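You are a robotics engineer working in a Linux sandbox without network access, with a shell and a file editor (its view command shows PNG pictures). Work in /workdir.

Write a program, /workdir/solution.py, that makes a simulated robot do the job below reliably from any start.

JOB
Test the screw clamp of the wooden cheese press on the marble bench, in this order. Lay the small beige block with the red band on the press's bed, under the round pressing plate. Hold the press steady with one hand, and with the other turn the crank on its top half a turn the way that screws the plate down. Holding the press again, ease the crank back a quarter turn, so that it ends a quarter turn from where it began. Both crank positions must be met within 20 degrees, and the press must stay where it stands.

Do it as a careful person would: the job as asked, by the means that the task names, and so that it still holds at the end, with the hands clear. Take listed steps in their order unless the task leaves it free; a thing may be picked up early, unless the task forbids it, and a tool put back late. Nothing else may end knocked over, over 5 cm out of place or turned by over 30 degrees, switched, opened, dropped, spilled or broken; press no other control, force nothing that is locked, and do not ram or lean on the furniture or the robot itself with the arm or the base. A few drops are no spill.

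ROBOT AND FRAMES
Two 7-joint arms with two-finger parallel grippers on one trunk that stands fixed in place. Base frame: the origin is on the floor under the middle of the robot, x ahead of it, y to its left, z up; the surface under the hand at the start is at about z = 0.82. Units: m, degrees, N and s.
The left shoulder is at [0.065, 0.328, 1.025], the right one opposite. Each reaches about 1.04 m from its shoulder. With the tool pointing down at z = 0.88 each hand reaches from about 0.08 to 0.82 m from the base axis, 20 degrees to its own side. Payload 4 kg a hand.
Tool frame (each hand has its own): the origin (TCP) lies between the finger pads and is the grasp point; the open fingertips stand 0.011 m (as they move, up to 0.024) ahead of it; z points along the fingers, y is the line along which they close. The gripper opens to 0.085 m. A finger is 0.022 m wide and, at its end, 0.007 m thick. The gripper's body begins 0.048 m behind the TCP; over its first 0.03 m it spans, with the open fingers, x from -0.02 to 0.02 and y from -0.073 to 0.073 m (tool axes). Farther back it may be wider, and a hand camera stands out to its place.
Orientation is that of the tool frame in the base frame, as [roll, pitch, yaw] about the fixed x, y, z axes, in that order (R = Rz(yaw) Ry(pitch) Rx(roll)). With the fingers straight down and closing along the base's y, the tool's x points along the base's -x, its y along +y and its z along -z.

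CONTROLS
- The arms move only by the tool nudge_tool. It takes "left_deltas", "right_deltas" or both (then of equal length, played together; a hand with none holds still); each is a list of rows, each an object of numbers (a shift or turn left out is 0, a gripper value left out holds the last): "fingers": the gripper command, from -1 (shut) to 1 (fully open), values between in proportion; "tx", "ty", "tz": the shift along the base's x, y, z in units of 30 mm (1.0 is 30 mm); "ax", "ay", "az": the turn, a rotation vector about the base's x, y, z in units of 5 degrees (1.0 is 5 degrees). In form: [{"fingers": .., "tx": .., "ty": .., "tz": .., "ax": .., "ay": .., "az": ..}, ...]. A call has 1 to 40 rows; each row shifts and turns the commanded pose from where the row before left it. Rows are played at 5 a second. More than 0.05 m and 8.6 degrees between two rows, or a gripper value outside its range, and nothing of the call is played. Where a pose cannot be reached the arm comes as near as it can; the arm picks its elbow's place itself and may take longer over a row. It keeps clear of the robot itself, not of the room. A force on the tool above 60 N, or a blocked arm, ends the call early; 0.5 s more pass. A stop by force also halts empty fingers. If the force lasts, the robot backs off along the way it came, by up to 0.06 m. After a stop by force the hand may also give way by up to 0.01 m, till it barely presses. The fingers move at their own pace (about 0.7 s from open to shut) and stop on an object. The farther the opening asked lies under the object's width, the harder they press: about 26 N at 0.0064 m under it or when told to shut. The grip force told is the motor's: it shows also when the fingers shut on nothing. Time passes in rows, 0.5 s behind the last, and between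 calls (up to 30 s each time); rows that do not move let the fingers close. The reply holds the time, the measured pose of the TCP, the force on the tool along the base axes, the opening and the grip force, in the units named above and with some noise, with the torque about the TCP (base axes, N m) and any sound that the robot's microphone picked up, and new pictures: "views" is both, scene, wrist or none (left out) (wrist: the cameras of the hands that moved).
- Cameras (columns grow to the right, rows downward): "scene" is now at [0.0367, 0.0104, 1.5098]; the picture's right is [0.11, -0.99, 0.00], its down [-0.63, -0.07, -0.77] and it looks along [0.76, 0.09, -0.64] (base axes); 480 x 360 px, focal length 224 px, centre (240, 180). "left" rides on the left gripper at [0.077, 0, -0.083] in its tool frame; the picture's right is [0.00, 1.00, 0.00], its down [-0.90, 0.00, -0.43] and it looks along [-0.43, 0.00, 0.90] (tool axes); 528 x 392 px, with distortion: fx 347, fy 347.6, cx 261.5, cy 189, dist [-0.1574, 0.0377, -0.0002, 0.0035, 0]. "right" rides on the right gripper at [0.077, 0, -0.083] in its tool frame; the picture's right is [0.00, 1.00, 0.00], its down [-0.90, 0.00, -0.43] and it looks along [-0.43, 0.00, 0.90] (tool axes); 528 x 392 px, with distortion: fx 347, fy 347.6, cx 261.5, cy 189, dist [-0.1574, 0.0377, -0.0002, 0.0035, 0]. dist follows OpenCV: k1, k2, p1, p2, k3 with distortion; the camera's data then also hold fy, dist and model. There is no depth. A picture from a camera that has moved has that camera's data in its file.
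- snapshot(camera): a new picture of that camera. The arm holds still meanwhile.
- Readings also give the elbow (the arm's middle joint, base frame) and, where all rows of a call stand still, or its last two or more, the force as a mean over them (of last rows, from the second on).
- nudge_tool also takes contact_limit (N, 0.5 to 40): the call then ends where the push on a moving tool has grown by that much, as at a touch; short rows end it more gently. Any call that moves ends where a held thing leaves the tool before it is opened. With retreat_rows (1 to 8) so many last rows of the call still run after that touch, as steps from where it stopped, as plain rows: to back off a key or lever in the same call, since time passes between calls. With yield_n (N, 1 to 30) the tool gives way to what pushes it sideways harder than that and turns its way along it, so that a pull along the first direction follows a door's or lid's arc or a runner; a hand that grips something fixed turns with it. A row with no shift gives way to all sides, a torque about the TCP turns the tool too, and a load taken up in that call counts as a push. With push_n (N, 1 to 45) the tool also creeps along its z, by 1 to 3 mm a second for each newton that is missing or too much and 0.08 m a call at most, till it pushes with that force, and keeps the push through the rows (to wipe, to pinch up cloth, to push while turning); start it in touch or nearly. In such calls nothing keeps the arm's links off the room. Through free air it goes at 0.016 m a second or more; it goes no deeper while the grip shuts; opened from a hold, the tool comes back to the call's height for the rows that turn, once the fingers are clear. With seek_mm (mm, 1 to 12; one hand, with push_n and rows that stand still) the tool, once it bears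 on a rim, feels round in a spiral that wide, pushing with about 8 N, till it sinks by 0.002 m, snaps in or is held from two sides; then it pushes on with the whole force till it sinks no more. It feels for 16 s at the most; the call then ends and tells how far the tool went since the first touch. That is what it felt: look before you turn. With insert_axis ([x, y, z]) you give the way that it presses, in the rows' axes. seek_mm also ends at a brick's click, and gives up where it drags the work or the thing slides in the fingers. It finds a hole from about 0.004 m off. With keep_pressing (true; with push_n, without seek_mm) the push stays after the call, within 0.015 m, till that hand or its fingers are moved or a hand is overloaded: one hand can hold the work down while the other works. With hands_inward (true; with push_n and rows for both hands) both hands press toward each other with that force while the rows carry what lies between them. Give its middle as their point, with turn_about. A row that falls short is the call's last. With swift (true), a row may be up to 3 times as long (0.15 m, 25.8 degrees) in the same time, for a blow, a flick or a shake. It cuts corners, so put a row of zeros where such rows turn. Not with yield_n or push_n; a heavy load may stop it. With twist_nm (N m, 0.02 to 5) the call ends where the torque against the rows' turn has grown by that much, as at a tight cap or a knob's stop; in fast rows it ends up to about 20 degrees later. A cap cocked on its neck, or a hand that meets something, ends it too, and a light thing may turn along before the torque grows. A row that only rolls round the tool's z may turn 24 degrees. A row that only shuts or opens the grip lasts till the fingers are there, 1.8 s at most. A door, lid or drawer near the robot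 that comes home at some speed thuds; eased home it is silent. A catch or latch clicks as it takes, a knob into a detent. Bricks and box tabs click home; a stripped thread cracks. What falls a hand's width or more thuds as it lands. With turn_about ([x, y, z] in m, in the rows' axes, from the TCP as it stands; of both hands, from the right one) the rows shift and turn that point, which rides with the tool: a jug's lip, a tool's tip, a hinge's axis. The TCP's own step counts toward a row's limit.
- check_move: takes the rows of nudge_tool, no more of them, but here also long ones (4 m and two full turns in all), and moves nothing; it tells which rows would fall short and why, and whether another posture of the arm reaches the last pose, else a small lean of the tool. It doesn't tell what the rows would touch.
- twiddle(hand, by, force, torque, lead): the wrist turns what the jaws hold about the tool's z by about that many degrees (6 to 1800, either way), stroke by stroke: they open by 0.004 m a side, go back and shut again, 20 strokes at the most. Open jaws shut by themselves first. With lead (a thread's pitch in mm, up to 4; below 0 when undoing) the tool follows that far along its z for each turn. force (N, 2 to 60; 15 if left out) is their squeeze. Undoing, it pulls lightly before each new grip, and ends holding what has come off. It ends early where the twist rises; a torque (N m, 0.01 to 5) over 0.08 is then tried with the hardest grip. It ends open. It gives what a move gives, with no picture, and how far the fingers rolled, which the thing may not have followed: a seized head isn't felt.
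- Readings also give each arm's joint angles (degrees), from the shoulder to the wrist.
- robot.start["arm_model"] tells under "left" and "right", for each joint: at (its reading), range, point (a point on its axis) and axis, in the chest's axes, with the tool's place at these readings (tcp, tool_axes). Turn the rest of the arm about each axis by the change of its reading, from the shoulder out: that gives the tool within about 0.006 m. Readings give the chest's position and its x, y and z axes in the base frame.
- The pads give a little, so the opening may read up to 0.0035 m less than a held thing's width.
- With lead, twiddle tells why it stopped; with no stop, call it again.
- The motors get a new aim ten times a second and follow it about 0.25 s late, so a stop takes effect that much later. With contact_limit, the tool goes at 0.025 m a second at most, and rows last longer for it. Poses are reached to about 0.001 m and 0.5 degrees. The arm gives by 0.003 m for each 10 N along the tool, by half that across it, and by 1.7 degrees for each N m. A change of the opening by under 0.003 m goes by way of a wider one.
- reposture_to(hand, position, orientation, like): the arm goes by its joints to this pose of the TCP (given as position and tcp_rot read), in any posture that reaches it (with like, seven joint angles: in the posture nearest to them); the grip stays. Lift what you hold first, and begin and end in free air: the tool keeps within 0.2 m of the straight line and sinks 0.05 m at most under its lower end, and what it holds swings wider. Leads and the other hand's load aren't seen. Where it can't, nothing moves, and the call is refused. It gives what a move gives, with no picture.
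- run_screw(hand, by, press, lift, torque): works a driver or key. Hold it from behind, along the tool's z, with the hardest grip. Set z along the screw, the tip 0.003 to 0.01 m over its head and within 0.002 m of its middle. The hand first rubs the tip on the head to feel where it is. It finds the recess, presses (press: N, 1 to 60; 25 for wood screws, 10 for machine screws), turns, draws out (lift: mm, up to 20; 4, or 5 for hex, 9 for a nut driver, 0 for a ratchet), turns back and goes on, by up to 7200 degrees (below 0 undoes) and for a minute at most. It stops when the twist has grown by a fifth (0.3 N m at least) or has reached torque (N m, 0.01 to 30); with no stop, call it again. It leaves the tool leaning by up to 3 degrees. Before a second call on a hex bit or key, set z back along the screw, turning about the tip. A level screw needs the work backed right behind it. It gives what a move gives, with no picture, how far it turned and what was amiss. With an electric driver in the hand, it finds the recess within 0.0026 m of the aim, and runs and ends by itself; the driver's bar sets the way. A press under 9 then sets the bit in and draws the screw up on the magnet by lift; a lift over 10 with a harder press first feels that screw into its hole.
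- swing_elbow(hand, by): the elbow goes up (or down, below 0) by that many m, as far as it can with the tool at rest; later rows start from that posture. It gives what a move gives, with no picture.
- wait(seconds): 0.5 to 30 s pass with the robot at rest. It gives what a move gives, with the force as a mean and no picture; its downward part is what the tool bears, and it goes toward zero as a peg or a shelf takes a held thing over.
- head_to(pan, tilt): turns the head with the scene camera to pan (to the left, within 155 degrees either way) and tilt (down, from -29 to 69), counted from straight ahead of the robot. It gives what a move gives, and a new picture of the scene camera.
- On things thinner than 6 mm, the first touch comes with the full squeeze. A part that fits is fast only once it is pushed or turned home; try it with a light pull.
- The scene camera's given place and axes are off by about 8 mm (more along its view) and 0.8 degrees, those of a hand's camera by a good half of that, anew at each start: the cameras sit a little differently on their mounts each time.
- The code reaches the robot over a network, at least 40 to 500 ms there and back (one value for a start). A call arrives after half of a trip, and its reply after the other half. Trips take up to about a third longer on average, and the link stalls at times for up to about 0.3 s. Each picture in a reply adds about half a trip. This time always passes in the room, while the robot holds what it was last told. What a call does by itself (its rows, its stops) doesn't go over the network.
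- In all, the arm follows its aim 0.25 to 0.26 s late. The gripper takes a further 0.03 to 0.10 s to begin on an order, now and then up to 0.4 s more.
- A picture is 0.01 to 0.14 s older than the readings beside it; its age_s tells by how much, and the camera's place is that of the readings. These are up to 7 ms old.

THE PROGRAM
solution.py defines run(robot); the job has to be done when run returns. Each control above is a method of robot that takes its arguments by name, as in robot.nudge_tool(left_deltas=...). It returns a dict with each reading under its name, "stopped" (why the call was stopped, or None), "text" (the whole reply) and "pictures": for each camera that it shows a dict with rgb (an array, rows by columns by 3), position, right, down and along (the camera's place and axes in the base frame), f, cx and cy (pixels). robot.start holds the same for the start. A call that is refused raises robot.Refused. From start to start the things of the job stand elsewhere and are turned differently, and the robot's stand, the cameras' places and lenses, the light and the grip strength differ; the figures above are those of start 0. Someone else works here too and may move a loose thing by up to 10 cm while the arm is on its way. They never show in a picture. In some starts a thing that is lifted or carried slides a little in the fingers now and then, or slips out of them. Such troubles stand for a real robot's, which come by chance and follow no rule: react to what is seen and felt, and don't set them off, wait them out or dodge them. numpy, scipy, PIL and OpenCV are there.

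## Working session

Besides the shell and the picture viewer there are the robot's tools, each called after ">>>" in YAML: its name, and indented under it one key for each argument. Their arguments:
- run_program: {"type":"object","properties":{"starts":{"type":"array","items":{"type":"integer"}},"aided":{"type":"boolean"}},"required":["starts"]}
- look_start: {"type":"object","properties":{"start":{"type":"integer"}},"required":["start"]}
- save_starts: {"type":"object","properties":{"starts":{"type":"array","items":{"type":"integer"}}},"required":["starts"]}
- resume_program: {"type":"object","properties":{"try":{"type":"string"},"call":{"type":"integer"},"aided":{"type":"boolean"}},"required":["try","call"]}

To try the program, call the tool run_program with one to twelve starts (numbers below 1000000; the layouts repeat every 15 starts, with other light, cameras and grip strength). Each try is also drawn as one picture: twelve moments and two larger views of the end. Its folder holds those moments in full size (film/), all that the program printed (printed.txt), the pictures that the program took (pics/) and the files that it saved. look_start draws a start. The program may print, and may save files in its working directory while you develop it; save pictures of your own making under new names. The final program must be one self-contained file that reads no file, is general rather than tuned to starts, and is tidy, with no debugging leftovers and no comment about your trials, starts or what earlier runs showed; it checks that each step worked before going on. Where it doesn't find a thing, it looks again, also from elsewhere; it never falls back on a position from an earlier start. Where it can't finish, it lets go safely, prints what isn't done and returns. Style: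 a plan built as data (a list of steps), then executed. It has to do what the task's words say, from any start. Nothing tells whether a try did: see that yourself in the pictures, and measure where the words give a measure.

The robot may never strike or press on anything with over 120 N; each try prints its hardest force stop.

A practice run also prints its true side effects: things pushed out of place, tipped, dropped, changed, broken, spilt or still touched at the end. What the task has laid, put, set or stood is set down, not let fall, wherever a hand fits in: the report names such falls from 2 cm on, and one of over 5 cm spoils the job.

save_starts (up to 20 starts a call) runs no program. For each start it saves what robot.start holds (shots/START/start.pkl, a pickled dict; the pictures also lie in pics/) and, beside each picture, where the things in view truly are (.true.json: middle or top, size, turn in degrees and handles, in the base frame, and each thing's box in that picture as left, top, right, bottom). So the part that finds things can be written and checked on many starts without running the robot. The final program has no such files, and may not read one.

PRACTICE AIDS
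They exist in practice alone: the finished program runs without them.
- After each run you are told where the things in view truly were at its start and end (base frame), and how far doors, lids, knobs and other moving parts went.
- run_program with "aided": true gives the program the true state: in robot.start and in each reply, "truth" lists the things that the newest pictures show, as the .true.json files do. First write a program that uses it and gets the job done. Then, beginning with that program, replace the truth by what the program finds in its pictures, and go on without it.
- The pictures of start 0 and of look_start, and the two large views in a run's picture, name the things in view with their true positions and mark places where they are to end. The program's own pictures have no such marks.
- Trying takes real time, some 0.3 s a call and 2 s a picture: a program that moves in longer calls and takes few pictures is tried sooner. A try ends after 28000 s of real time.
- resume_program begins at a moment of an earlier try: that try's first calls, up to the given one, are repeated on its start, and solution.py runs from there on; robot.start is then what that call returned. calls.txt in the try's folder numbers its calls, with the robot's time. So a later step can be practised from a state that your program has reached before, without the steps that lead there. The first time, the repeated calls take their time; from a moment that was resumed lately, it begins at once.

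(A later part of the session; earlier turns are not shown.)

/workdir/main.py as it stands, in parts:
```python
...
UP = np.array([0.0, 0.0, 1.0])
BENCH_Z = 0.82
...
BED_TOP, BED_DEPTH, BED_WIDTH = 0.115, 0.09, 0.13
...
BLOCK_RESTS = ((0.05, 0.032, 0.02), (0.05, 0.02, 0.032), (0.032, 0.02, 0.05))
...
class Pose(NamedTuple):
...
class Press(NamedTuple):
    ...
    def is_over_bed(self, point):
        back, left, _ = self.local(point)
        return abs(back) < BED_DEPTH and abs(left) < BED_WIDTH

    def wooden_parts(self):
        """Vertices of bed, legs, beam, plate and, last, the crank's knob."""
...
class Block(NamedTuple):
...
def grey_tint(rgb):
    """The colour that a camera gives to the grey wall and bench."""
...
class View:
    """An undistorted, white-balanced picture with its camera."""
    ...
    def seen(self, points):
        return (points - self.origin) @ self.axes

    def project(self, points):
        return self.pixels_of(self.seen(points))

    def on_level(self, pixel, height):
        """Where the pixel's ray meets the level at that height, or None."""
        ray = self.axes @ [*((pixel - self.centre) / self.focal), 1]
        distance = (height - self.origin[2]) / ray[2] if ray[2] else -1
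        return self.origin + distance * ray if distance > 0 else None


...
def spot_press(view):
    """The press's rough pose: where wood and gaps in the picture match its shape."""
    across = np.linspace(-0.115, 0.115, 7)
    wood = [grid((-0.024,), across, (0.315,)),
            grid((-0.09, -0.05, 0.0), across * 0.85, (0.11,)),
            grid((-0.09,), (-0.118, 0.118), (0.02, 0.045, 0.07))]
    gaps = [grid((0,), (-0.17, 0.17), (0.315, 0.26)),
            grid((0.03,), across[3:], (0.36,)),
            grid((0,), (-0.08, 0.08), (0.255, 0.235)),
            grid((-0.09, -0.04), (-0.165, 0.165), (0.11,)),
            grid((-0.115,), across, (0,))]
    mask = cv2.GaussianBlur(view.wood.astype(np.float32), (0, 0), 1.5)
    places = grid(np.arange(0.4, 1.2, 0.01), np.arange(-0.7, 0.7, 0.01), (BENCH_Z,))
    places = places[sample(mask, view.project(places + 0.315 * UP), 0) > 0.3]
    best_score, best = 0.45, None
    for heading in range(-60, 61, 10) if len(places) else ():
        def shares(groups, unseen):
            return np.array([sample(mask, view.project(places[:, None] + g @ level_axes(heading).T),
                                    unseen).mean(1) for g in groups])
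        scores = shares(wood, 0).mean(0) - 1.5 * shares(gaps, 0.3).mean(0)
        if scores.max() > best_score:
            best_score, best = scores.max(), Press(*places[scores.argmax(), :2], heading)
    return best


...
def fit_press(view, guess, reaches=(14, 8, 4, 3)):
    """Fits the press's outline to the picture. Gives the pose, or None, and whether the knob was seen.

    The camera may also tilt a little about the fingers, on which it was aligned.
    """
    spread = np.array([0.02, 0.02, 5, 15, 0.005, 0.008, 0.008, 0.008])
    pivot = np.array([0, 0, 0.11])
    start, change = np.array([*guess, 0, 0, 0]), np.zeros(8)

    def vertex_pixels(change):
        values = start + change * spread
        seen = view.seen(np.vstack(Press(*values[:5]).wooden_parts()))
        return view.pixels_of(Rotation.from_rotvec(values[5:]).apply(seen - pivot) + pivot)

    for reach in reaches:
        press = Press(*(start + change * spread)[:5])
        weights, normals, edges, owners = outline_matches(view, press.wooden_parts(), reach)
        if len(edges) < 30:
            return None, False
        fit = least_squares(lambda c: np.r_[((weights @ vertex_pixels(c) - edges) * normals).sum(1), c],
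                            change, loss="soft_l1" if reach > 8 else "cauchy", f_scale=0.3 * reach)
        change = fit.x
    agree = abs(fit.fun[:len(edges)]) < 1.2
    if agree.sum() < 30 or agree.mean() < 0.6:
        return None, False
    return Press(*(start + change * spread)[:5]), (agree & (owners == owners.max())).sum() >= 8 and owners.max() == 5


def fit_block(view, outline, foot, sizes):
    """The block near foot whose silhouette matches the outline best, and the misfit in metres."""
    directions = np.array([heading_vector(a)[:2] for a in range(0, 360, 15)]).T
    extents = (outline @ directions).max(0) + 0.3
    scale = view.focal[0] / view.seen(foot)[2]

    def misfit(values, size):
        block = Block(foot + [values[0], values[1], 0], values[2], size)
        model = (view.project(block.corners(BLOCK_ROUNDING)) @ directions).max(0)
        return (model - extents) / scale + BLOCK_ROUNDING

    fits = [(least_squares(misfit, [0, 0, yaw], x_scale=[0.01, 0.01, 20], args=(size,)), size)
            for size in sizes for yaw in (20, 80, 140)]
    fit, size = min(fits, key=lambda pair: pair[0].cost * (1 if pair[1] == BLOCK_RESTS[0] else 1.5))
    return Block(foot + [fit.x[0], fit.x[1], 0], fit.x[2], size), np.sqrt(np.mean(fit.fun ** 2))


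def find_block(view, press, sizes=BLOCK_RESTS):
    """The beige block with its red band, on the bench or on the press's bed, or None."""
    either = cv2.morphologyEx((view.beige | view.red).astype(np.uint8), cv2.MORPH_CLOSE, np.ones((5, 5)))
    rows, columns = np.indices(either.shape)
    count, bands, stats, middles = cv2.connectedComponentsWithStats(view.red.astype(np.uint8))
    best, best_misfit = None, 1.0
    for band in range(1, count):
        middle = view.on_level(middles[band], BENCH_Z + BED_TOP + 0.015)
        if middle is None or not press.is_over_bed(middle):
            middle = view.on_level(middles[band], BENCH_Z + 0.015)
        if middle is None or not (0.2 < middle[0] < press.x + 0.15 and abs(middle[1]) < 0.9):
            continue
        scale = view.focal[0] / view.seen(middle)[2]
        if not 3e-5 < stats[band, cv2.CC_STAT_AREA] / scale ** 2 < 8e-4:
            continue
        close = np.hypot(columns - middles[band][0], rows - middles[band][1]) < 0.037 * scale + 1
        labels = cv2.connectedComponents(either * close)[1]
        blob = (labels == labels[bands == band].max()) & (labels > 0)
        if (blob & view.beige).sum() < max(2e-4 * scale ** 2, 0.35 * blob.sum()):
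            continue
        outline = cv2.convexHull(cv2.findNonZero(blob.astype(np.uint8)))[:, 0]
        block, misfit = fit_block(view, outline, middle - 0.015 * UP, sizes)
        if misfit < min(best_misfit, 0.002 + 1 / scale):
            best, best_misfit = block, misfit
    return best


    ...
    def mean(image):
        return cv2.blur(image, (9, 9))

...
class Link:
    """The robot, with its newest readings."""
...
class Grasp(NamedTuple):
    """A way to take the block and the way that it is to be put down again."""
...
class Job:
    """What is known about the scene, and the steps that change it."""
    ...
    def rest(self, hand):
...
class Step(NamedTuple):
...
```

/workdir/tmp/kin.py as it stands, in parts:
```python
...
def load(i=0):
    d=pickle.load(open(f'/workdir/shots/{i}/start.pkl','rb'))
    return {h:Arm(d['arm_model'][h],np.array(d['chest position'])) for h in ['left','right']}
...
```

```bash
cd /workdir; sed -n 520,1060p solution.py
```

```text
class Link:
    """The robot, with its newest readings."""

    def __init__(self, robot):
        self.robot = robot
        self.readings = dict(robot.start)

    def call(self, control, **arguments):
        reply = getattr(self.robot, control)(**arguments)
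        self.readings.update(reply)
        return reply


class Hand:
    """One arm with its gripper and camera."""

    def __init__(self, link, name):
        self.link, self.name = link, name
        self.side = 1 if name == "left" else -1
        start = link.readings
        self.arm = Arm(start["arm_model"][name], np.array(start["chest position"]),
                       np.array(start["chest axes"]))
        self.tint = self.mount_error = None
        self.holding = None

    def reading(self, what):
        return np.array(self.link.readings[f"{self.name}_{what}"], float)

    @property
    def pose(self):
        return Pose(self.reading("position"),
                    Rotation.from_euler("xyz", self.reading("tcp_rot"), degrees=True).as_matrix())

    @property
    def posture(self):
        return np.radians(self.reading("joint angles"))[None]

    def grips(self, width):
        return abs(self.reading("gripper_width") + 0.002 - width) < 0.006 and self.reading("finger_force") > 4

    def play(self, rows, **options):
        """Plays the rows; False if they were stopped."""
        for first in range(0, len(rows), 40):
            reply = self.link.call("nudge_tool", **{f"{self.name}_deltas": rows[first:first + 40]}, **options)
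            if reply["stopped"]:
                return False
        return True

    def move(self, *route, stride=0.025, guard=None):
        """Goes straight from pose to pose, stopping at a push of guard newtons. True on arrival."""
        poses = [self.pose] + subdivide([self.pose, *route], stride, 6)
        rows = [dict(zip(("tx", "ty", "tz", "ax", "ay", "az"),
                         np.r_[(b.point - a.point) / 0.03, np.degrees(a.turn_to(b)) / 5].tolist()))
                for a, b in zip(poses, poses[1:])]
        played = self.play(rows + [{}], **({"contact_limit": guard} if guard else {}))
        return played and np.linalg.norm(self.pose.point - route[-1].point) < 0.012

    def set_fingers(self, *openings):
        self.play([{"fingers": float(min(2 * opening / FULL_OPENING - 1, 1))} for opening in openings])

    def close_on(self, width, squeeze):
        """Shuts the fingers, slowly where they meet a thing of that width. True if they hold it."""
        self.set_fingers(*(width + np.arange(0.012, 0, -0.004)), *[width - squeeze] * 3)
        return self.grips(width)

    def reposture(self, pose, posture):
        orientation = Rotation.from_matrix(pose.axes).as_euler("xyz", degrees=True)
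        try:
            self.link.call("reposture_to", hand=self.name, position=pose.point.tolist(),
                           orientation=orientation.tolist(), like=np.degrees(posture).tolist())
        except self.link.robot.Refused:
            return False
        return np.linalg.norm(self.pose.point - pose.point) < 0.012

    def swing_clearances(self, postures, pose, obstacles):
        """The hand's least distance from the obstacles while the joints swing to each posture."""
        here, shares = self.pose, np.linspace(0, 1, 20)[:, None]
        swings = self.posture + shares * (postures - self.posture)[:, None]
        points, axes, _, _ = self.arm.frames(swings.reshape(-1, 7))
        simulated = hand_clearance(points, axes, obstacles).reshape(len(postures), -1).min(1)
        points = points.reshape(len(postures), -1, 3)
        line = here.point + shares * (pose.point - here.point)
        # A swing that strays too far is replaced by the robot's own, within 0.2 m of the line.
        direct = ((cKDTree(line).query(points)[0].max(1) < 0.18)
                  & (points[..., 2].min(1) > line[:, 2].min() - 0.04))
        return np.where(direct, simulated, obstacles.query(line)[0].min() - 0.2)

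    def enter(self, route, obstacles, robot_body):
        """Goes to route[0] in a posture that can follow the rest. False if there is none."""
        way = subdivide([self.pose, route[0]])
        clearances = hand_clearance(np.array([p.point for p in way]), np.array([p.axes for p in way]), obstacles)
        cost = np.inf
        if clearances.min() > min(0.02, clearances[0] - 0.003, clearances[-1] - 0.003):
            cost = self.arm.route_costs(self.posture, [self.pose, *route], robot_body)[0]
        postures = self.arm.postures_for(route[0])
        if len(postures):
            postures = postures[self.swing_clearances(postures, route[0], obstacles) > 0.05]
        if len(postures):
            costs = (self.arm.route_costs(postures, [route[0], *route], robot_body)
                     + np.linalg.norm(postures - self.posture, axis=1) + 4)
            for best in np.argsort(costs)[:3]:
                if costs[best] < cost and self.reposture(route[0], postures[best]):
                    return True
        return cost < np.inf and self.move(route[0])

    def look(self):
        picture = self.link.call("snapshot", camera=self.name)["pictures"][self.name]
        if self.tint is None:
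            self.tint = grey_tint(np.asarray(picture["rgb"]))
        if self.mount_error is None and self.reading("gripper_width") > FULL_OPENING - 0.002:
            self.mount_error = mount_error_from_fingers(View(picture, self.tint), self.pose, FULL_OPENING)
        return View(picture, self.tint, np.zeros(3) if self.mount_error is None else self.mount_error)


class Grasp(NamedTuple):
    """A way to take the block and the way that it is to be put down again."""
    side: int  # quarter turns from the block's length to the direction of the fingers
    dip: float
    put_azimuth: float
    put_dip: float
    goal: np.ndarray

    def width(self, block):
        return block.size[1 - self.side % 2]

    def opening(self, block):
        return min(self.width(block) + 0.026, FULL_OPENING)

    def pose_at(self, block, foot, azimuth, dip):
        """The fingertips reach to just above the ground, with the pads around the block's middle."""
        cos, sin, _ = heading_vector(self.dip)
        height = FINGER_REACH * sin + FINGER_HALF_WIDTH * cos + block.size[2] / 2 - 0.008
        return Pose.aimed(foot - 0.007 * heading_vector(azimuth) + height * UP, azimuth, dip)

    def take(self, block):
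        return self.pose_at(block, block.foot, block.yaw + 90 * self.side, self.dip)

    def put(self, block):
        return self.pose_at(block, self.goal, self.put_azimuth, self.put_dip)


# --------------------------------------------------------------------- job

class Job:
    """What is known about the scene, and the steps that change it."""

    def __init__(self, robot):
        self.link = Link(robot)
        self.hands = [Hand(self.link, "left"), Hand(self.link, "right")]
        self.scene_tint = grey_tint(np.asarray(robot.start["pictures"]["scene"]["rgb"]))
        self.press = self.holder = self.cranker = self.crank_zero = None

    # Getting about

    def other(self, hand):
        return self.hands[hand is self.hands[0]]

    def enter(self, hand, route):
        other = self.other(hand)
        mast = grid((-0.03, 0.03), (0,), np.arange(0.9, 1.6, 0.05))
        robot_body = cKDTree(np.vstack([mast, other.arm.skeleton(other.posture)[0]]))
        press = self.press or Press(0.7, 0, 0)
        return hand.enter(route, cKDTree(press.cloud()), robot_body)

    def rest_pose(self, hand):
        """Raised on the hand's own side, with its camera on the press."""
        point = np.array([0.42, 0.36 * hand.side, 1.22])
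        azimuth = bearing(point, self.press) if self.press else -25 * hand.side
        return Pose.aimed(point, np.clip(azimuth, -55, 55), 15)

    def rest(self, hand):
        pose = self.rest_pose(hand)
        if np.linalg.norm(hand.pose.point - pose.point) < 0.01 and np.linalg.norm(hand.pose.turn_to(pose)) < 0.1:
            return
        for _ in range(TRIES):
            if self.enter(hand, [pose]):
                return
            hand.move(hand.pose.back(0.04).up(0.02), guard=5)
        raise Unfinished(f"the {hand.name} hand cannot get back to its resting place")

    # Looking

    def scene_views(self):
        """Pictures of the head camera: as it stands, then turned to several sides."""
        yield View(self.link.call("snapshot", camera="scene")["pictures"]["scene"], self.scene_tint)
        for pan, tilt in ((0, 52), (35, 42), (-35, 42), (0, 38)):
            yield View(self.link.call("head_to", pan=pan, tilt=tilt)["pictures"]["scene"], self.scene_tint)

    def measure_press(self, view, guess, crank_range=40):
        """Takes the press's pose from the view. Gives whether the body, and the knob, were seen."""
        press, knob_seen = fit_press(view, guess)
        if press and crank_range:
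            crank = spot_crank(view, press, guess.crank + np.arange(-crank_range, crank_range, 3))
            if crank is not None:
                press, knob_seen = fit_press(view, press._replace(crank=crank), (6, 3, 3))
        if press:
            self.press = press if knob_seen else press._replace(crank=guess.crank)
        return press is not None, knob_seen

    def survey_press(self, hand):
        """Measures the press from the hand's resting place, wherever it stands. True if it was seen."""
        self.rest(hand)
        view = hand.look()
        if self.press and all(self.measure_press(view, self.press, 180)):
            return True
        rough = spot_press(view)
        crank = self.press.crank if self.press else 0
        return rough is not None and all(self.measure_press(view, rough._replace(crank=crank), 180))

    def find_press(self):
        self.press = spot_press(View(self.link.readings["pictures"]["scene"], self.scene_tint))
        for hand in self.hands:
            self.rest(hand)
        views = self.scene_views()
        while not any([self.survey_press(hand) for hand in self.hands[::-1]]):
            self.press = next(filter(None, map(spot_press, views)), None)
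            if self.press is None:
                raise Unfinished("the press is not in sight")
        self.cranker, self.holder = self.hands if self.press.y >= 0 else self.hands[::-1]

    def bed_view_pose(self, hand, foot):
        """Low in front of the press, from where the camera sees in under the plate."""
        return Pose.aimed(foot + 0.025 * UP, self.press.heading - 20 * hand.side, 22).back(0.13)

    def overhead_poses(self, hand, foot):
        """Three poses side by side from which the camera looks down on that place of the bench."""
        back, left, _ = self.press.local(foot)
        camera = self.press.place([min(back - 0.02, -0.23), left, 0.31])
        pose = Pose.aimed(camera, bearing(hand.arm.shoulder, foot), 55)
        pose = pose.shifted(-pose.axes @ CAMERA_PLACE)
        ahead, aside = np.cross(UP, pose.axes[:, 1]), pose.axes[:, 1]
        return [pose.shifted(shift) for shift in (0.025 * aside, -0.025 * aside, 0.04 * ahead)]

    def inspect(self, hand, foot):
        """Looks for the block around foot. Gives it, or None, and points on what stands near it."""
        nothing = np.zeros((0, 3))
        if Block(foot).on_bed:
            if not self.enter(hand, [self.bed_view_pose(hand, foot)]):
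                return None, nothing
            view = hand.look()
            self.measure_press(view, self.press, 0)
            return find_block(view, self.press), nothing
        poses = self.overhead_poses(hand, foot)
        onward = Pose.aimed(foot + 0.03 * UP, bearing(hand.arm.shoulder, foot), 55)
        if not (self.enter(hand, poses + [onward]) or self.enter(hand, poses)):
            return None, nothing
        views = [hand.look()]
        block = find_block(views[0], self.press)
        if block is None or block.on_bed or np.linalg.norm(block.foot - foot) > 0.05:
            return block, None
        views += [hand.look() for pose in poses[1:] if hand.move(pose)]
        block = find_block(views[-1], self.press) or block
        return block, standing_things(views, block) if len(views) == 3 else nothing

    def block_leads(self, last_place):
        """Places at which to look for the block, the likeliest first."""
        if last_place is not None:
            yield last_place
        for hand in self.hands:
            self.rest(hand)
        for view in self.scene_views():
            block = find_block(view, self.press, BLOCK_RESTS[:1])
            if block:
                yield block.foot
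        yield self.press.place([0, 0, BED_TOP])
        for left in (0, -0.22, 0.22, -0.44, 0.44):
            yield self.press.place([-0.21, left, 0])

    def handiest(self, foot):
        """The hand for which that place is at the most comfortable distance."""
        return min(self.hands, key=lambda hand: abs(np.linalg.norm((foot - hand.arm.shoulder)[:2]) - 0.64))

    def locate_block(self, last_place, preferred):
        """Gives a hand that sees the block closely, the block, and points on what stands near it."""
        for foot in self.block_leads(last_place):
            hand = preferred or self.handiest(foot)
            self.rest(self.other(hand))
            for _ in range(TRIES):
                block, clutter = self.inspect(hand, foot)
                if block is None:
                    break
                if clutter is not None:
                    return hand, block, clutter
                foot = block.foot
        raise Unfinished("the block is not in sight")

    # Moving the block

    def grasps(self, hand, block, clutter):
        """The ways in which the hand can take the block without touching anything, the best first.

        A steep grasp clears the things on the bench but not the plate, so the block is first
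        landed on the bed's front and taken again with a flat hand. One that stands on edge is
        tipped over on the way.
        """
        landing = self.press.place([LANDING[0], LANDING[1] * hand.side, BED_TOP])
        if not block.lies_flat:
            ways = [(dip, dip - 55, landing, 0.05 * abs(dip - 80)) for dip in (85, 75, 65)]
        elif block.on_bed:
            ways = [(UNDER_PLATE_DIP, UNDER_PLATE_DIP, self.press.place([0, 0, BED_TOP]), 0)]
        else:
            ways = [(dip, dip, landing, 0.03 * abs(dip - 52)) for dip in (62, 52, 42)]
        obstacles = cKDTree(np.vstack([self.press.cloud(), clutter]))
        natural = bearing(hand.arm.shoulder, block.foot)
        ranked = []
        for side, (dip, put_dip, goal, cost), slant in itertools.product(
                range(4) if block.lies_flat else (1, 3), ways, (20, 32)):
            grasp = Grasp(side, dip, self.press.heading - slant * hand.side, put_dip, goal)
            take = grasp.take(block)
            points = np.array([take.point, take.back(0.03).point, take.back(0.06).point, take.up(0.02).point])
            clearance = hand_clearance(points, take.axes, obstacles, grasp.opening(block), not block.on_bed).min()
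            awkward = abs(wrapped(block.yaw + 90 * side - natural))
            if clearance > 0 and awkward < 110:
                cost += awkward / 40 + 0.3 * (side % 2) + slant / 20 + 250 * max(0.02 - clearance, 0)
                ranked.append((cost, grasp))
        return [grasp for _, grasp in sorted(ranked, key=lambda pair: pair[0])]

    def carry_route(self, hand, block, grasp):
        """From the grasp to just above the goal; from the bench it leads round the cup at the spout."""
        take, put = grasp.take(block), grasp.put(block)
        if block.on_bed:
            lift = 0.008 if block.lies_flat else 0.02
            return [take.up(lift), put.up(lift)]
        over = put.up(0.025)
        gate = self.press.place([-0.22, 0.11 * hand.side, over.point[2] - BENCH_Z])
        return [take.up(gate[2] - take.point[2]), Pose(gate, put.axes), over]

    def approach_block(self, hand, block, clutter):
        """Brings the open hand before the block. Gives the grasp that it is ready for, or None."""
        for grasp in self.grasps(hand, block, clutter):
            take, put = grasp.take(block), grasp.put(block)
            route = [take.back(0.09), take, *self.carry_route(hand, block, grasp), put, put.back(0.06),
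                     self.bed_view_pose(hand, grasp.goal)]
            entry = take.back(0.09) if block.on_bed else take.back(0.09).up(0.09)
            if self.enter(hand, [entry] + route):
                hand.set_fingers(grasp.opening(block))
                return grasp if hand.move(route[0]) else None
        return None

    def take_block(self, hand, block, grasp):
        """Closes the hand on the block, if it still lies as planned. Gives the block as last seen."""
        for distance in (0.035, 0):
            seen = find_block(hand.look(), self.press, [block.size])
            if seen is None:
                return block
            seen = seen._replace(yaw=block.yaw + wrapped(seen.yaw - block.yaw, 180))
            if np.linalg.norm(seen.foot - block.foot) > 0.015 or abs(seen.yaw - block.yaw) > 15:
                return seen
            block = seen
            if not hand.move(grasp.take(block).back(distance), guard=4):
                return block
        if hand.close_on(grasp.width(block), 0.012):
            hand.holding = "block"
        return block

    def set_down(self, hand, depth):
        """Lowers the hand by at most depth until what it holds bears on something, and opens it."""
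        hand.move(hand.pose.up(-depth), stride=0.002, guard=3)
        hand.set_fingers(hand.reading("gripper_width") + 0.022)
        hand.holding = None

    def carry_block(self, hand, block, grasp):
        """Takes the held block to the grasp's goal. Gives the place where it should now be."""
        *free, over = self.carry_route(hand, block, grasp)
        width = grasp.width(block)
        arrived = hand.move(*free) and hand.grips(width) and hand.move(over, guard=6)
        if not hand.grips(width):
            print("The block slipped out of the fingers.")
            hand.holding = None
            below = hand.pose.point * [1, 1, 0] + BENCH_Z * UP
            return below + BED_TOP * UP * self.press.is_over_bed(below)
        if arrived:
            self.set_down(hand, over.point[2] - grasp.put(block).point[2] + 0.015)
            return grasp.goal
        hand.move(free[0], grasp.take(block).up(0.01), guard=8)
        self.set_down(hand, 0.02)
        return block.foot

    def lay_block(self):
        place = hand = None
        for _ in range(3 * TRIES):
            hand, block, clutter = self.locate_block(place, hand)
            place = block.foot
            off_centre = np.linalg.norm(self.press.local(place)[:2])
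            if block.on_bed and block.lies_flat and off_centre < BLOCK_TOLERANCE:
                print(f"The block lies {1000 * off_centre:.0f} mm from the middle of the bed.")
                return
            grasp = self.approach_block(hand, block, clutter)
            if grasp is None:
                hand = self.other(hand)
                continue
            block = self.take_block(hand, block, grasp)
            place = self.carry_block(hand, block, grasp) if hand.holding else block.foot
            if hand.reading("finger_force") > 4:
                hand.set_fingers(grasp.opening(block))
            hand.move(hand.pose.back(0.06), guard=8)
            if not Block(place).on_bed:
                hand.move(hand.pose.up(max(BENCH_Z + 0.18 - hand.pose.point[2], 0)))
        raise Unfinished("the block could not be brought under the plate")

    # Holding the press and turning its crank

    def post_pose(self, slant):
        side = self.holder.side
        post = self.press.place([0, POST_OFFSET * side, POST_GRIP_HEIGHT])
        return Pose.aimed(post, self.press.heading - slant * side, 15).back(0.003)

    def hold_press(self):
        hand = self.holder
        self.rest(self.cranker) if self.crank_zero is None else None
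        for _ in range(TRIES):
            slant = next((s for s in (30, 15, 45) if self.enter(
                hand, [self.post_pose(s).back(0.17), self.post_pose(s)])), None)
            if slant is not None and self.measure_press(hand.look(), self.press, 0)[0]:
                hand.set_fingers(0.065)
                if (hand.move(self.post_pose(slant).back(0.05)) and hand.move(self.post_pose(slant), guard=3)
                        and hand.close_on(POST_DIAMETER, 0.012)):
                    hand.holding = "press"
                    return
                self.let_go(hand)
            self.survey_press(hand)
        raise Unfinished("the press could not be held")

    def knob_pose(self, angle, slant):
        """The hand swings along with the crank, so that the knob turns less in the fingers."""
        offset = self.press._replace(crank=angle).knob_offset()
        azimuth = self.press.heading - slant * self.cranker.side - 15 * offset[1] / CRANK_RADIUS
        return Pose.aimed(self.press.place(offset + KNOB_GRIP_HEIGHT * UP), azimuth, 15)

    def crank_arc(self, target, slant):
        steps = 1 + int(abs(target - self.press.crank) / 5)
        return [self.knob_pose(angle, slant) for angle in np.linspace(self.press.crank, target, steps + 1)]

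    def face_crank(self, turned):
        """Brings the hand before the knob, ready to turn it, and measures the crank. Gives the hand's slant."""
        hand = self.cranker
        for _ in range(TRIES):
            zero = self.press.crank if self.crank_zero is None else self.crank_zero
            for slant in (25, 12, 38, 0):
                arc = self.crank_arc(zero + turned, slant)
                if self.enter(hand, [arc[0].back(0.17), *arc, arc[-1].back(0.17)]):
                    before = self.press
                    if (all(self.measure_press(hand.look(), before))
                            and abs(self.press.crank - before.crank) < 25):
                        return slant
                    break
            self.survey_press(hand)
        raise Unfinished("the crank could not be seen or reached")

    def turn_crank(self, turned):
        """Turns the crank until it stands that far, clockwise, from where it began."""
        hand = self.cranker
        for tries_left in range(TRIES, -1, -1):
            slant = self.face_crank(turned)
            if self.crank_zero is None:
                self.crank_zero = self.press.crank
            if abs(self.press.crank - self.crank_zero - turned) < CRANK_TOLERANCE:
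                print(f"The crank stands {self.press.crank - self.crank_zero:.0f} degrees from where it began.")
                return
            if not tries_left:
                break
            if not self.holder.grips(POST_DIAMETER):
                self.let_go(self.holder)
                self.hold_press()
            arc = self.crank_arc(self.crank_zero + turned, slant)
            hand.set_fingers(0.065)
            if hand.move(arc[0].back(0.05)) and hand.move(arc[0], guard=3) and hand.close_on(KNOB_DIAMETER, 0.004):
                hand.holding = "crank"
                hand.move(*arc[1:], guard=25)
                reached = -90 - bearing((0, 0), self.press.local(hand.pose.point))
                middle = (self.press.crank + self.crank_zero + turned) / 2
                self.press = self.press._replace(crank=middle + wrapped(reached - middle))
            self.let_go(hand)
        raise Unfinished(f"the crank stands at {self.press.crank - self.crank_zero:.0f} degrees")

    def let_go(self, hand):
        """Gives up what the hand holds, a block by setting it down, and backs away."""
        if hand.holding == "block":
            self.set_down(hand, hand.pose.point[2] - BENCH_Z)
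        hand.set_fingers(0.065, 0.065)
        hand.holding = None
        if not hand.move(hand.pose.back(0.05), guard=8):
            raise Unfinished(f"the {hand.name} hand is caught")
        hand.move(hand.pose.back(0.1))

    def release_press(self):
        self.let_go(self.holder)

    def check_plate_sank(self):
        hand = self.holder
        before = self.press.plate_drop
        self.measure_press(hand.look(), self.press, 0)
        print(f"plate {before:.4f} -> {self.press.plate_drop:.4f}")

    def clear_hands(self):
        for hand in (self.holder, self.cranker):
            self.rest(hand)

    def give_up(self):
        """Lets go of everything, the press last."""
        for hand in sorted(self.hands, key=lambda hand: hand.holding == "press"):
            if hand.holding:
                try:
                    self.let_go(hand)
                except (Unfinished, self.link.robot.Refused) as trouble:
                    print(f"While letting go: {trouble}.")


class Step(NamedTuple):
    name: str
    action: callable
    arguments: tuple = ()


PLAN = [
    Step("find the press", Job.find_press),
    Step("lay the block under the plate", Job.lay_block),
    Step("hold the press", Job.hold_press),
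    Step("turn the crank half a turn down", Job.turn_crank, (180,)),
    Step("let go of the press", Job.release_press),
    Step("see that the plate sank", Job.check_plate_sank),
    Step("hold the press again", Job.hold_press),
    Step("ease the crank back a quarter turn", Job.turn_crank, (90,)),
    Step("let go of the press again", Job.release_press),
    Step("take the hands clear", Job.clear_hands),
]


def run(robot):
    job = Job(robot)
    for index, step in enumerate(PLAN):
        try:
            step.action(job, *step.arguments)
        except (Unfinished, robot.Refused) as trouble:
            job.give_up()
            print(f"Stopped: {trouble}. Not done: {'; '.join(step.name for step in PLAN[index:])}.")
            return
        print(f"Done: {step.name}.")
```

```bash
cd /workdir; cat tmp/tp.py; cat tmp/ov.py; ls runs runs/*/pics | head -120
```

```text
import sys,pickle,json,time;sys.path.insert(0,'.')
from main import *
np.set_printoptions(precision=1,suppress=True,linewidth=200)
ME=[]
for i in map(int,sys.argv[1:]):
    d=pickle.load(open(f'shots/{i}/start.pkl','rb'));T=json.load(open(f'shots/{i}/pics/000_scene.true.json'))['things']
    g=lambda n:[t for t in T if t['name']==n][0]
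    P=np.array(g('cheese press')['centre'])+[.018,0,0];B=g('guava paste block')
    pic=d['pictures']['scene'];v=View(pic,grey_tint(pic['rgb']));t=time.time();p=spot_press(v);t1=time.time()-t
    s=f'{i} press '+(f'{(np.array(p[:2])-P[:2])*1000} {p.heading}' if p else 'NONE')
    tp=Press(P[0],P[1],0);t=time.time();b=find_block(v,tp,BLOCK_RESTS[:1]);s+=f' t{t1:.1f} {time.time()-t:.1f}'
    fb=lambda b:(f'{(b.foot[:2]-B["centre"][:2])*1000} {wrapped(b.yaw-B["yaw"],180):.0f} {b.size[2]}' if b else 'NONE')
    s+=' blk '+fb(b)
    for h in ('left','right'):
        pic=d['pictures'][h];tint=grey_tint(pic['rgb']);tool=Pose(np.array(d[h+'_position']),Rotation.from_euler('xyz',d[h+'_tcp_rot'],degrees=True).as_matrix())
        e=mount_error_from_fingers(View(pic,tint),tool,.085)
        s+=f' | {h} '+('NONE' if e is None else str(e*1000))
        if e is not None:
            ME.append(e)
            if h=='left': s+=' '+fb(find_block(View(pic,tint,e),tp))
    print(s)
print(np.mean(ME,0)*1000,np.std(ME,0)*1000)
import cv2,numpy as np,json
def loadpic(f):
    c=json.load(open(f.replace('.png','.json')));c={k:(np.array(v) if isinstance(v,list) else v) for k,v in c.items()}
    c['rgb']=cv2.imread(f)[...,::-1].copy();return c
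def proj(c,P):
    d=np.asarray(P,float)-c['position'];z=d@c['along'];x=d@c['right']/z;y=d@c['down']/z
    if 'dist' in c:
        k1,k2,p1,p2,k3=c['dist'];r=x*x+y*y;g=1+k1*r+k2*r*r
        x,y=x*g+2*p1*x*y+p2*(r+2*x*x),y*g+p1*(r+2*y*y)+2*p2*x*y
    return np.stack([c['cx']+c['f']*x,c['cy']+c.get('fy',c['f'])*y],-1)
def ray(c,u,v):
    K=np.array([[c['f'],0,c['cx']],[0,c.get('fy',c['f']),c['cy']],[0,0,1]])
    x,y=cv2.undistortPoints(np.array([[[u,v]]],float),K,c.get('dist',np.zeros(5))).ravel()
    return c['along']+x*c['right']+y*c['down']
def box(x0,x1,y0,y1,z0,z1):
    L=[];t=np.linspace(0,1,12)[:,None]
    import itertools
    V=np.array(list(itertools.product([x0,x1],[y0,y1],[z0,z1])))
    for i in range(8):
        for b in (1,2,4):
            if not i&b: L.append(V[i]+(V[i|b]-V[i])*t)
    return L
def cyl(x,y,r,z0,z1,cam):
    a=np.linspace(0,2*np.pi,30);L=[np.c_[x+r*np.cos(a),y+r*np.sin(a),a*0+z] for z in (z0,z1)]
    b=np.arctan2(y-cam[1],x-cam[0]);z=np.linspace(z0,z1,10)
    for s in (1,-1): L.append(np.c_[z*0+x+r*np.cos(b+s*np.pi/2),z*0+y+r*np.sin(b+s*np.pi/2),z])
    return L
def draw(c,L,sc=2,col=(0,255,0)):
    im=cv2.resize(c['rgb'][...,::-1],None,fx=sc,fy=sc,interpolation=cv2.INTER_CUBIC)
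    for l in L:
        p=proj(c,l)*sc
        cv2.polylines(im,[np.round((p-0.5)*8).astype(np.int32)],False,col,1,cv2.LINE_AA,3)
    return im
if __name__=='__main__':
    P=np.array([0.92,0.1,0]);o=[]
    for n in ['006','009','011','014']:
        c=loadpic(f'runs/003_start7/pics/{n}_left.png');cam=c['position']-P
        L=box(-.09,.09,-.12,.12,.91,.935)+box(-.025,.025,-.135,.135,1.12,1.15)+cyl(0,.115,.01,.935,1.12,cam)+cyl(0,-.115,.01,.935,1.12,cam)+cyl(0,0,.045,1.005,1.02,cam)+cyl(0,-.09,.012,1.176,1.236,cam)+cyl(0,0,.014,1.151,1.171,cam)
        o.append(draw(c,[l+P for l in L],1.7))
    cv2.imwrite('tmp/m.png',np.vstack([np.hstack(o[:2]),np.hstack(o[2:])]))
runs:
002_start7
003_start7
004_start0
005_start0
006_start1
006_start5

runs/002_start7/pics:
000_left.json
000_left.png
000_right.json
000_right.png
000_scene.json
000_scene.png

runs/003_start7/pics:
000_left.json
000_left.png
000_right.json
000_right.png
000_scene.json
000_scene.png
005_scene.json
005_scene.png
006_left.json
006_left.png
007_left.json
007_left.png
009_left.json
009_left.png
010_left.json
010_left.png
011_left.json
011_left.png
013_left.json
013_left.png
014_left.json
014_left.png
016_left.json
016_left.png
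017_right.json
017_right.png
017_scene.json
017_scene.png
018_right.json
018_right.png
018_scene.json
018_scene.png

runs/004_start0/pics:
000_left.json
000_left.png
000_right.json
000_right.png
000_scene.json
000_scene.png
005_right.json
005_right.png
006_right.json
006_right.png
008_right.json
008_right.png
009_left.json
009_left.png
011_left.json
011_left.png
012_left.json
012_left.png
012_scene.json
012_scene.png
013_left.json
013_left.png
013_scene.json
013_scene.png
014_left.json
014_left.png
014_scene.json
014_scene.png
015_left.json
015_left.png
015_scene.json
015_scene.png
016_left.json
016_left.png
016_scene.json
016_scene.png
017_left.json
017_left.png
017_scene.json
017_scene.png
018_left.json
018_left.png
018_scene.json
018_scene.png
019_left.json
019_left.png
019_scene.json
019_scene.png
020_left.json
020_left.png
020_scene.json
020_scene.png
021_left.json
021_left.png
021_scene.json
021_scene.png
022_left.json
022_left.png
022_scene.json
022_scene.png
023_left.json
023_left.png
023_scene.json
023_scene.png

runs/005_start0/pics:
000_left.json
000_left.png
000_right.json
```

```bash
cd /workdir; cat > tmp/sc.py <<'E'
import sys,pickle,json,time;sys.path.insert(0,'.')
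from main import *
rows=[]
for i in range(20):
    d=pickle.load(open(f'shots/{i}/start.pkl','rb'));T=json.load(open(f'shots/{i}/pics/000_scene.true.json'))['things']
    g=lambda n:[t for t in T if t['name']==n][0]
    B=g('guava paste block')
    pic=d['pictures']['scene'];v=View(pic,grey_tint(pic['rgb']))
    u=v.project(np.array(B['centre'])).round().astype(int)
    s=np.s_[u[1]-15:u[1]+15,u[0]-15:u[0]+15]
    a=pic['rgb'][s][...,::-1]
    m=np.dstack([v.wood[s],v.beige[s],v.red[s]]).astype(np.uint8)*255
    rows.append(cv2.resize(np.hstack([a,m]),None,fx=5,fy=5,interpolation=cv2.INTER_NEAREST))
cv2.imwrite('tmp/m.png',np.vstack([np.hstack(rows[k:k+4]) for k in range(0,20,4)]))
E
python3 tmp/sc.py
```

```text
(no output)
```

View /workdir/tmp/m.png

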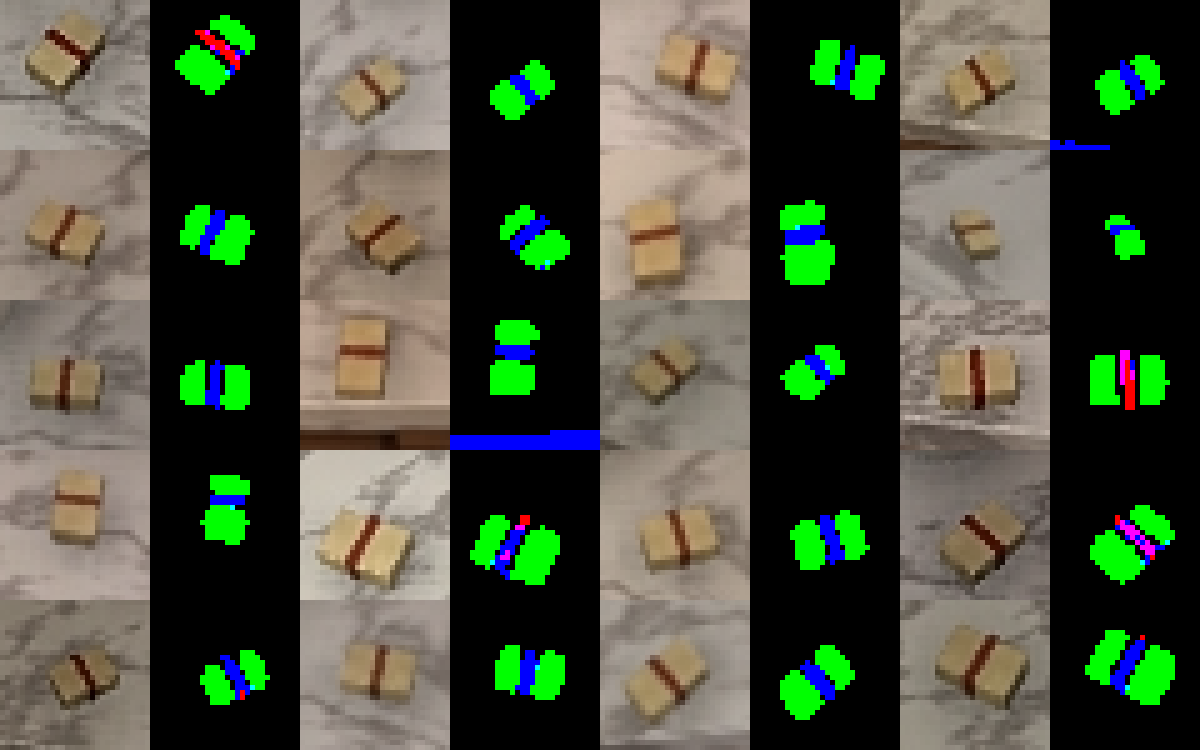

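```bash
cd /workdir; python3 - <<'E'
s=open('main.py').read()
new='''def place_of(view, pixel, press):
    """Where a thing of the block's height stands that is seen at this pixel, or None if off the bench."""
    for level in (BENCH_Z + BED_TOP, BENCH_Z):
        point = view.on_level(pixel, level + 0.015)
        if point is None:
            return None
        if press.is_over_bed(point):
            break
    return point - 0.015 * UP if 0.2 < point[0] < press.x + 0.15 and abs(point[1]) < 0.9 else None


def spot_blocks(view, press):
    """Rough places of beige things of the block's size with a darker stripe, the likeliest first."""
    closed = cv2.morphologyEx(view.beige.astype(np.uint8), cv2.MORPH_CLOSE, np.ones((7, 7)))
    count, labels, stats, middles = cv2.connectedComponentsWithStats(closed)
    leads = []
    for label in range(1, count):
        foot = place_of(view, middles[label], press)
        if foot is not None:
            area = stats[label, cv2.CC_STAT_AREA] * (view.seen(foot)[2] / view.focal[0]) ** 2
            striped = (view.wood | view.red)[labels == label].mean()
            if 0.0006 < area < 0.004 and 0.04 < striped < 0.5:
                leads.append((abs(np.log(area / 0.002)) + abs(np.log(striped / 0.2)), foot))
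    return [foot for _, foot in sorted(leads, key=lambda lead: lead[0])]


def fit_block('''
s=s.replace('def fit_block(',new,1)
s=s.replace('''        middle = view.on_level(middles[band], BENCH_Z + BED_TOP + 0.015)
        if middle is None or not press.is_over_bed(middle):
            middle = view.on_level(middles[band], BENCH_Z + 0.015)
        if middle is None or not (0.2 < middle[0] < press.x + 0.15 and abs(middle[1]) < 0.9):
            continue
        scale = view.focal[0] / view.seen(middle)[2]
''','''        foot = place_of(view, middles[band], press)
        if foot is None:
            continue
        scale = view.focal[0] / view.seen(foot)[2]
''')
s=s.replace('fit_block(view, outline, middle - 0.015 * UP, sizes)','fit_block(view, outline, foot, sizes)')
s=s.replace('''            block = find_block(view, self.press, BLOCK_RESTS[:1])
            if block:
                yield block.foot
''','''            yield from spot_blocks(view, self.press)[:2]
''')
open('main.py','w').write(s)
E
cat > tmp/sc2.py <<'E'
import sys,pickle,json,time;sys.path.insert(0,'.')
from main import *
np.set_printoptions(precision=0,suppress=True,linewidth=200)
for i in range(20):
    d=pickle.load(open(f'shots/{i}/start.pkl','rb'));T=json.load(open(f'shots/{i}/pics/000_scene.true.json'))['things']
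    g=lambda n:[t for t in T if t['name']==n][0]
    B=g('guava paste block');P=np.array(g('cheese press')['centre'])+[.018,0,0]
    pic=d['pictures']['scene'];v=View(pic,grey_tint(pic['rgb']))
    p=spot_press(v);q,_=fit_press(v,p,(6,4,3))
    print(i,[(f-B['centre'])*1000 for f in spot_blocks(v,p)],(np.array(p[:2])-P[:2])*1000,p.heading,q and ((np.array(q[:2])-P[:2])*1000,round(q.heading)))
E
python3 tmp/sc2.py
```

```text
0 [array([ 12.,   9., -10.]), array([279., 586., -10.])] [30. 10.] 0 (array([ 4., 11.]), 1)
1 [array([-14.,   2., -10.]), array([311., 451., -10.])] [10.  0.] 0 (array([12.,  5.]), 7)
2 [array([  6., -12., -10.])] [ 30. -10.] 0 (array([ 12., -14.]), 0)
3 [array([ -9.,  -2., -10.])] [20.  0.] 0 (array([-3.,  1.]), 1)
4 [array([ -9.,   4., -10.])] [10. 10.] 0 (array([12., 11.]), 5)
5 [array([-13.,  -6., -10.]), array([398., 552., -10.])] [10.  0.] 0 (array([ 5., -5.]), 1)
6 [array([-18.,   8., -10.])] [ 0. 10.] 0 (array([-6., 13.]), 3)
7 [array([-20.,   1., -10.])] [10.  0.] 0 (array([-3., -2.]), 0)
8 [array([ -8.,  10., -10.]), array([253., 581., -10.])] [10. 10.] 0 (array([ 5., 10.]), 3)
9 [array([ 12.,   9., -10.]), array([390., 607., -10.])] [30. 10.] 0 (array([20.,  7.]), 1)
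10 [array([ -4.,  12., -10.])] [20. 10.] 0 (array([14., 10.]), 2)
11 [array([ -4.,   0., -10.]), array([347., 443., -10.])] [10.  0.] 0 (array([-2.,  2.]), 1)
12 [array([ 10.,   2., -10.]), array([310., 539., -10.])] [40.  0.] 0 (array([2., 3.]), 1)
13 [array([-16.,   4., -10.]), array([319., 452., -10.])] [ 0. 10.] 0 (array([-3.,  6.]), 1)
14 [array([-11.,  -0., -10.]), array([258., 578., -10.])] [10.  0.] 0 (array([14.,  4.]), 7)
15 [array([-13.,  -5., -10.])] [10.  0.] 0 (array([ 5., -6.]), 1)
16 [array([ -2.,  -7., -10.]), array([ 307., -589.,  -10.]), array([339., 422., -10.])] [ 10. -10.] 0 (array([ 13., -12.]), 1)
17 [array([ -0.,  -2., -10.])] [20.  0.] 0 (array([ 7., -4.]), 1)
18 [array([ -6.,   6., -10.])] [20. 10.] 0 (array([-4.,  7.]), 3)
19 [array([  3.,  -2., -10.])] [20.  0.] 0 (array([ 7., -0.]), 0)
```

```bash
cd /workdir; python3 - <<'E'
s=open('main.py').read()
s=s.replace('''        if scores.max() > best_score:
            best_score, best = scores.max(), Press(*places[scores.argmax(), :2], heading)
    return best
''','''        if scores.max() > best_score:
            best_score, best = scores.max(), Press(*places[scores.argmax(), :2], heading)
    return best and (fit_press(view, best, (7, 4, 3))[0] or best)
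''')
s=s.replace('''    return Press(*(start + change * spread)[:5]), (agree & (owners == owners.max())).sum() >= 8 and owners.max() == 5
''','''    on_knob = owners == len(press.wooden_parts()) - 1
    return Press(*(start + change * spread)[:5]), (agree & on_knob).sum() >= 8
''')
s=s.replace('''        self.rest(self.cranker) if self.crank_zero is None else None
''','')
s=s.replace('''    Step("hold the press", Job.hold_press),
''','''    Step("draw the hands back", Job.clear_hands),
    Step("hold the press", Job.hold_press),
''')
open('main.py','w').write(s)
E
cat > tmp/dbg.py <<'E'


# ---- development harness
import time as _time
np.set_printoptions(precision=3, suppress=True, linewidth=200)
_depth = [0]
_link = [None]
def _fmt(v):
    if isinstance(v, Hand): return v.name
    if isinstance(v, Press): return 'Press(%.4f,%.4f,h%.1f,c%.1f,d%.4f)' % tuple(v)
    if isinstance(v, Block): return 'Block(%s,%.1f,%s)' % (v.foot, v.yaw, v.size[2])
    if isinstance(v, Grasp): return 'Grasp(s%d,dip%d,az%.0f,pd%d,%s)' % tuple(v)
    if isinstance(v, Pose):
        z = v.axes[:, 2]
        return 'Pose(%s,az%.0f,dip%.0f)' % (v.point, np.degrees(np.arctan2(z[1], z[0])), np.degrees(-np.arcsin(np.clip(z[2], -1, 1))))
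    if isinstance(v, View): return 'view'
    if isinstance(v, np.ndarray): return str(v) if v.size < 8 else 'arr%s' % (v.shape,)
    if isinstance(v, (list, tuple)): return '[' + ','.join(_fmt(x) for x in v[:3]) + ('..%d' % len(v) if len(v) > 3 else '') + ']'
    if isinstance(v, cKDTree): return ''
    return str(v)
def _wrap(f, name, quiet=False):
    def g(*a, **k):
        t = _time.process_time()
        args = ' '.join(_fmt(x) for x in a if not isinstance(x, Job))
        if not quiet: print('  ' * _depth[0] + '> ' + name, args)
        _depth[0] += 1
        try: r = f(*a, **k)
        finally: _depth[0] -= 1
        print('  ' * _depth[0] + '< ' + name, args if quiet else '', '=>', _fmt(r), '(%.1fs)' % (_time.process_time() - t), _fmt(a[0].press) if name == 'measure_press' else '')
        return r
    return g
for _n in 'enter locate_block approach_block take_block carry_block face_crank survey_press let_go'.split():
    setattr(Job, _n, _wrap(getattr(Job, _n), _n))
for _n in 'measure_press grasps'.split():
    setattr(Job, _n, _wrap(getattr(Job, _n), _n, True))
for _n in 'find_block spot_press spot_blocks standing_things mount_error_from_fingers'.split():
    globals()[_n] = _wrap(globals()[_n], _n, True)
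_call = Link.call
_count = [0]
def _c(self, control, **a):
    _count[0] += 1
    try: r = _call(self, control, **a)
    except self.robot.Refused as e:
        print('  ' * _depth[0] + '#%d REFUSED %s %s' % (_count[0], control, e)); raise
    h = a.get('hand') or ('left' if 'left_deltas' in a else 'right' if 'right_deltas' in a else None)
    s = '#%d %s' % (_count[0], control)
    if h:
        s += ' %s n=%d t=%.0f p=%s F=%s w=%.4f/%.0f q=%s' % (h, len(a.get(h + '_deltas', [])), r['clock'], np.array(r[h + '_position']), np.round(r[h + '_contact_force'], 1), r[h + '_gripper_width'], r[h + '_finger_force'], np.round(r[h + '_joint angles']).astype(int))
    else: s += ' %s' % a
    if r.get('stopped'): s += ' STOPPED ' + str(r['stopped'])
    for t in r.get('truth') or []:
        if t['name'] == 'guava paste block': s += ' TRUE block %s %.0f' % (t['centre'], t['yaw'])
    print('  ' * _depth[0] + s)
    return r
Link.call = _c
E
cat > mk.sh <<'E'
#!/bin/sh
# mk.sh [dbg]
if [ "$1" = dbg ]; then cat main.py tmp/dbg.py > solution.py; else cp main.py solution.py; fi
python3 -c "import solution"
E
chmod +x mk.sh; ./mk.sh dbg
```

```text
(no output)
```

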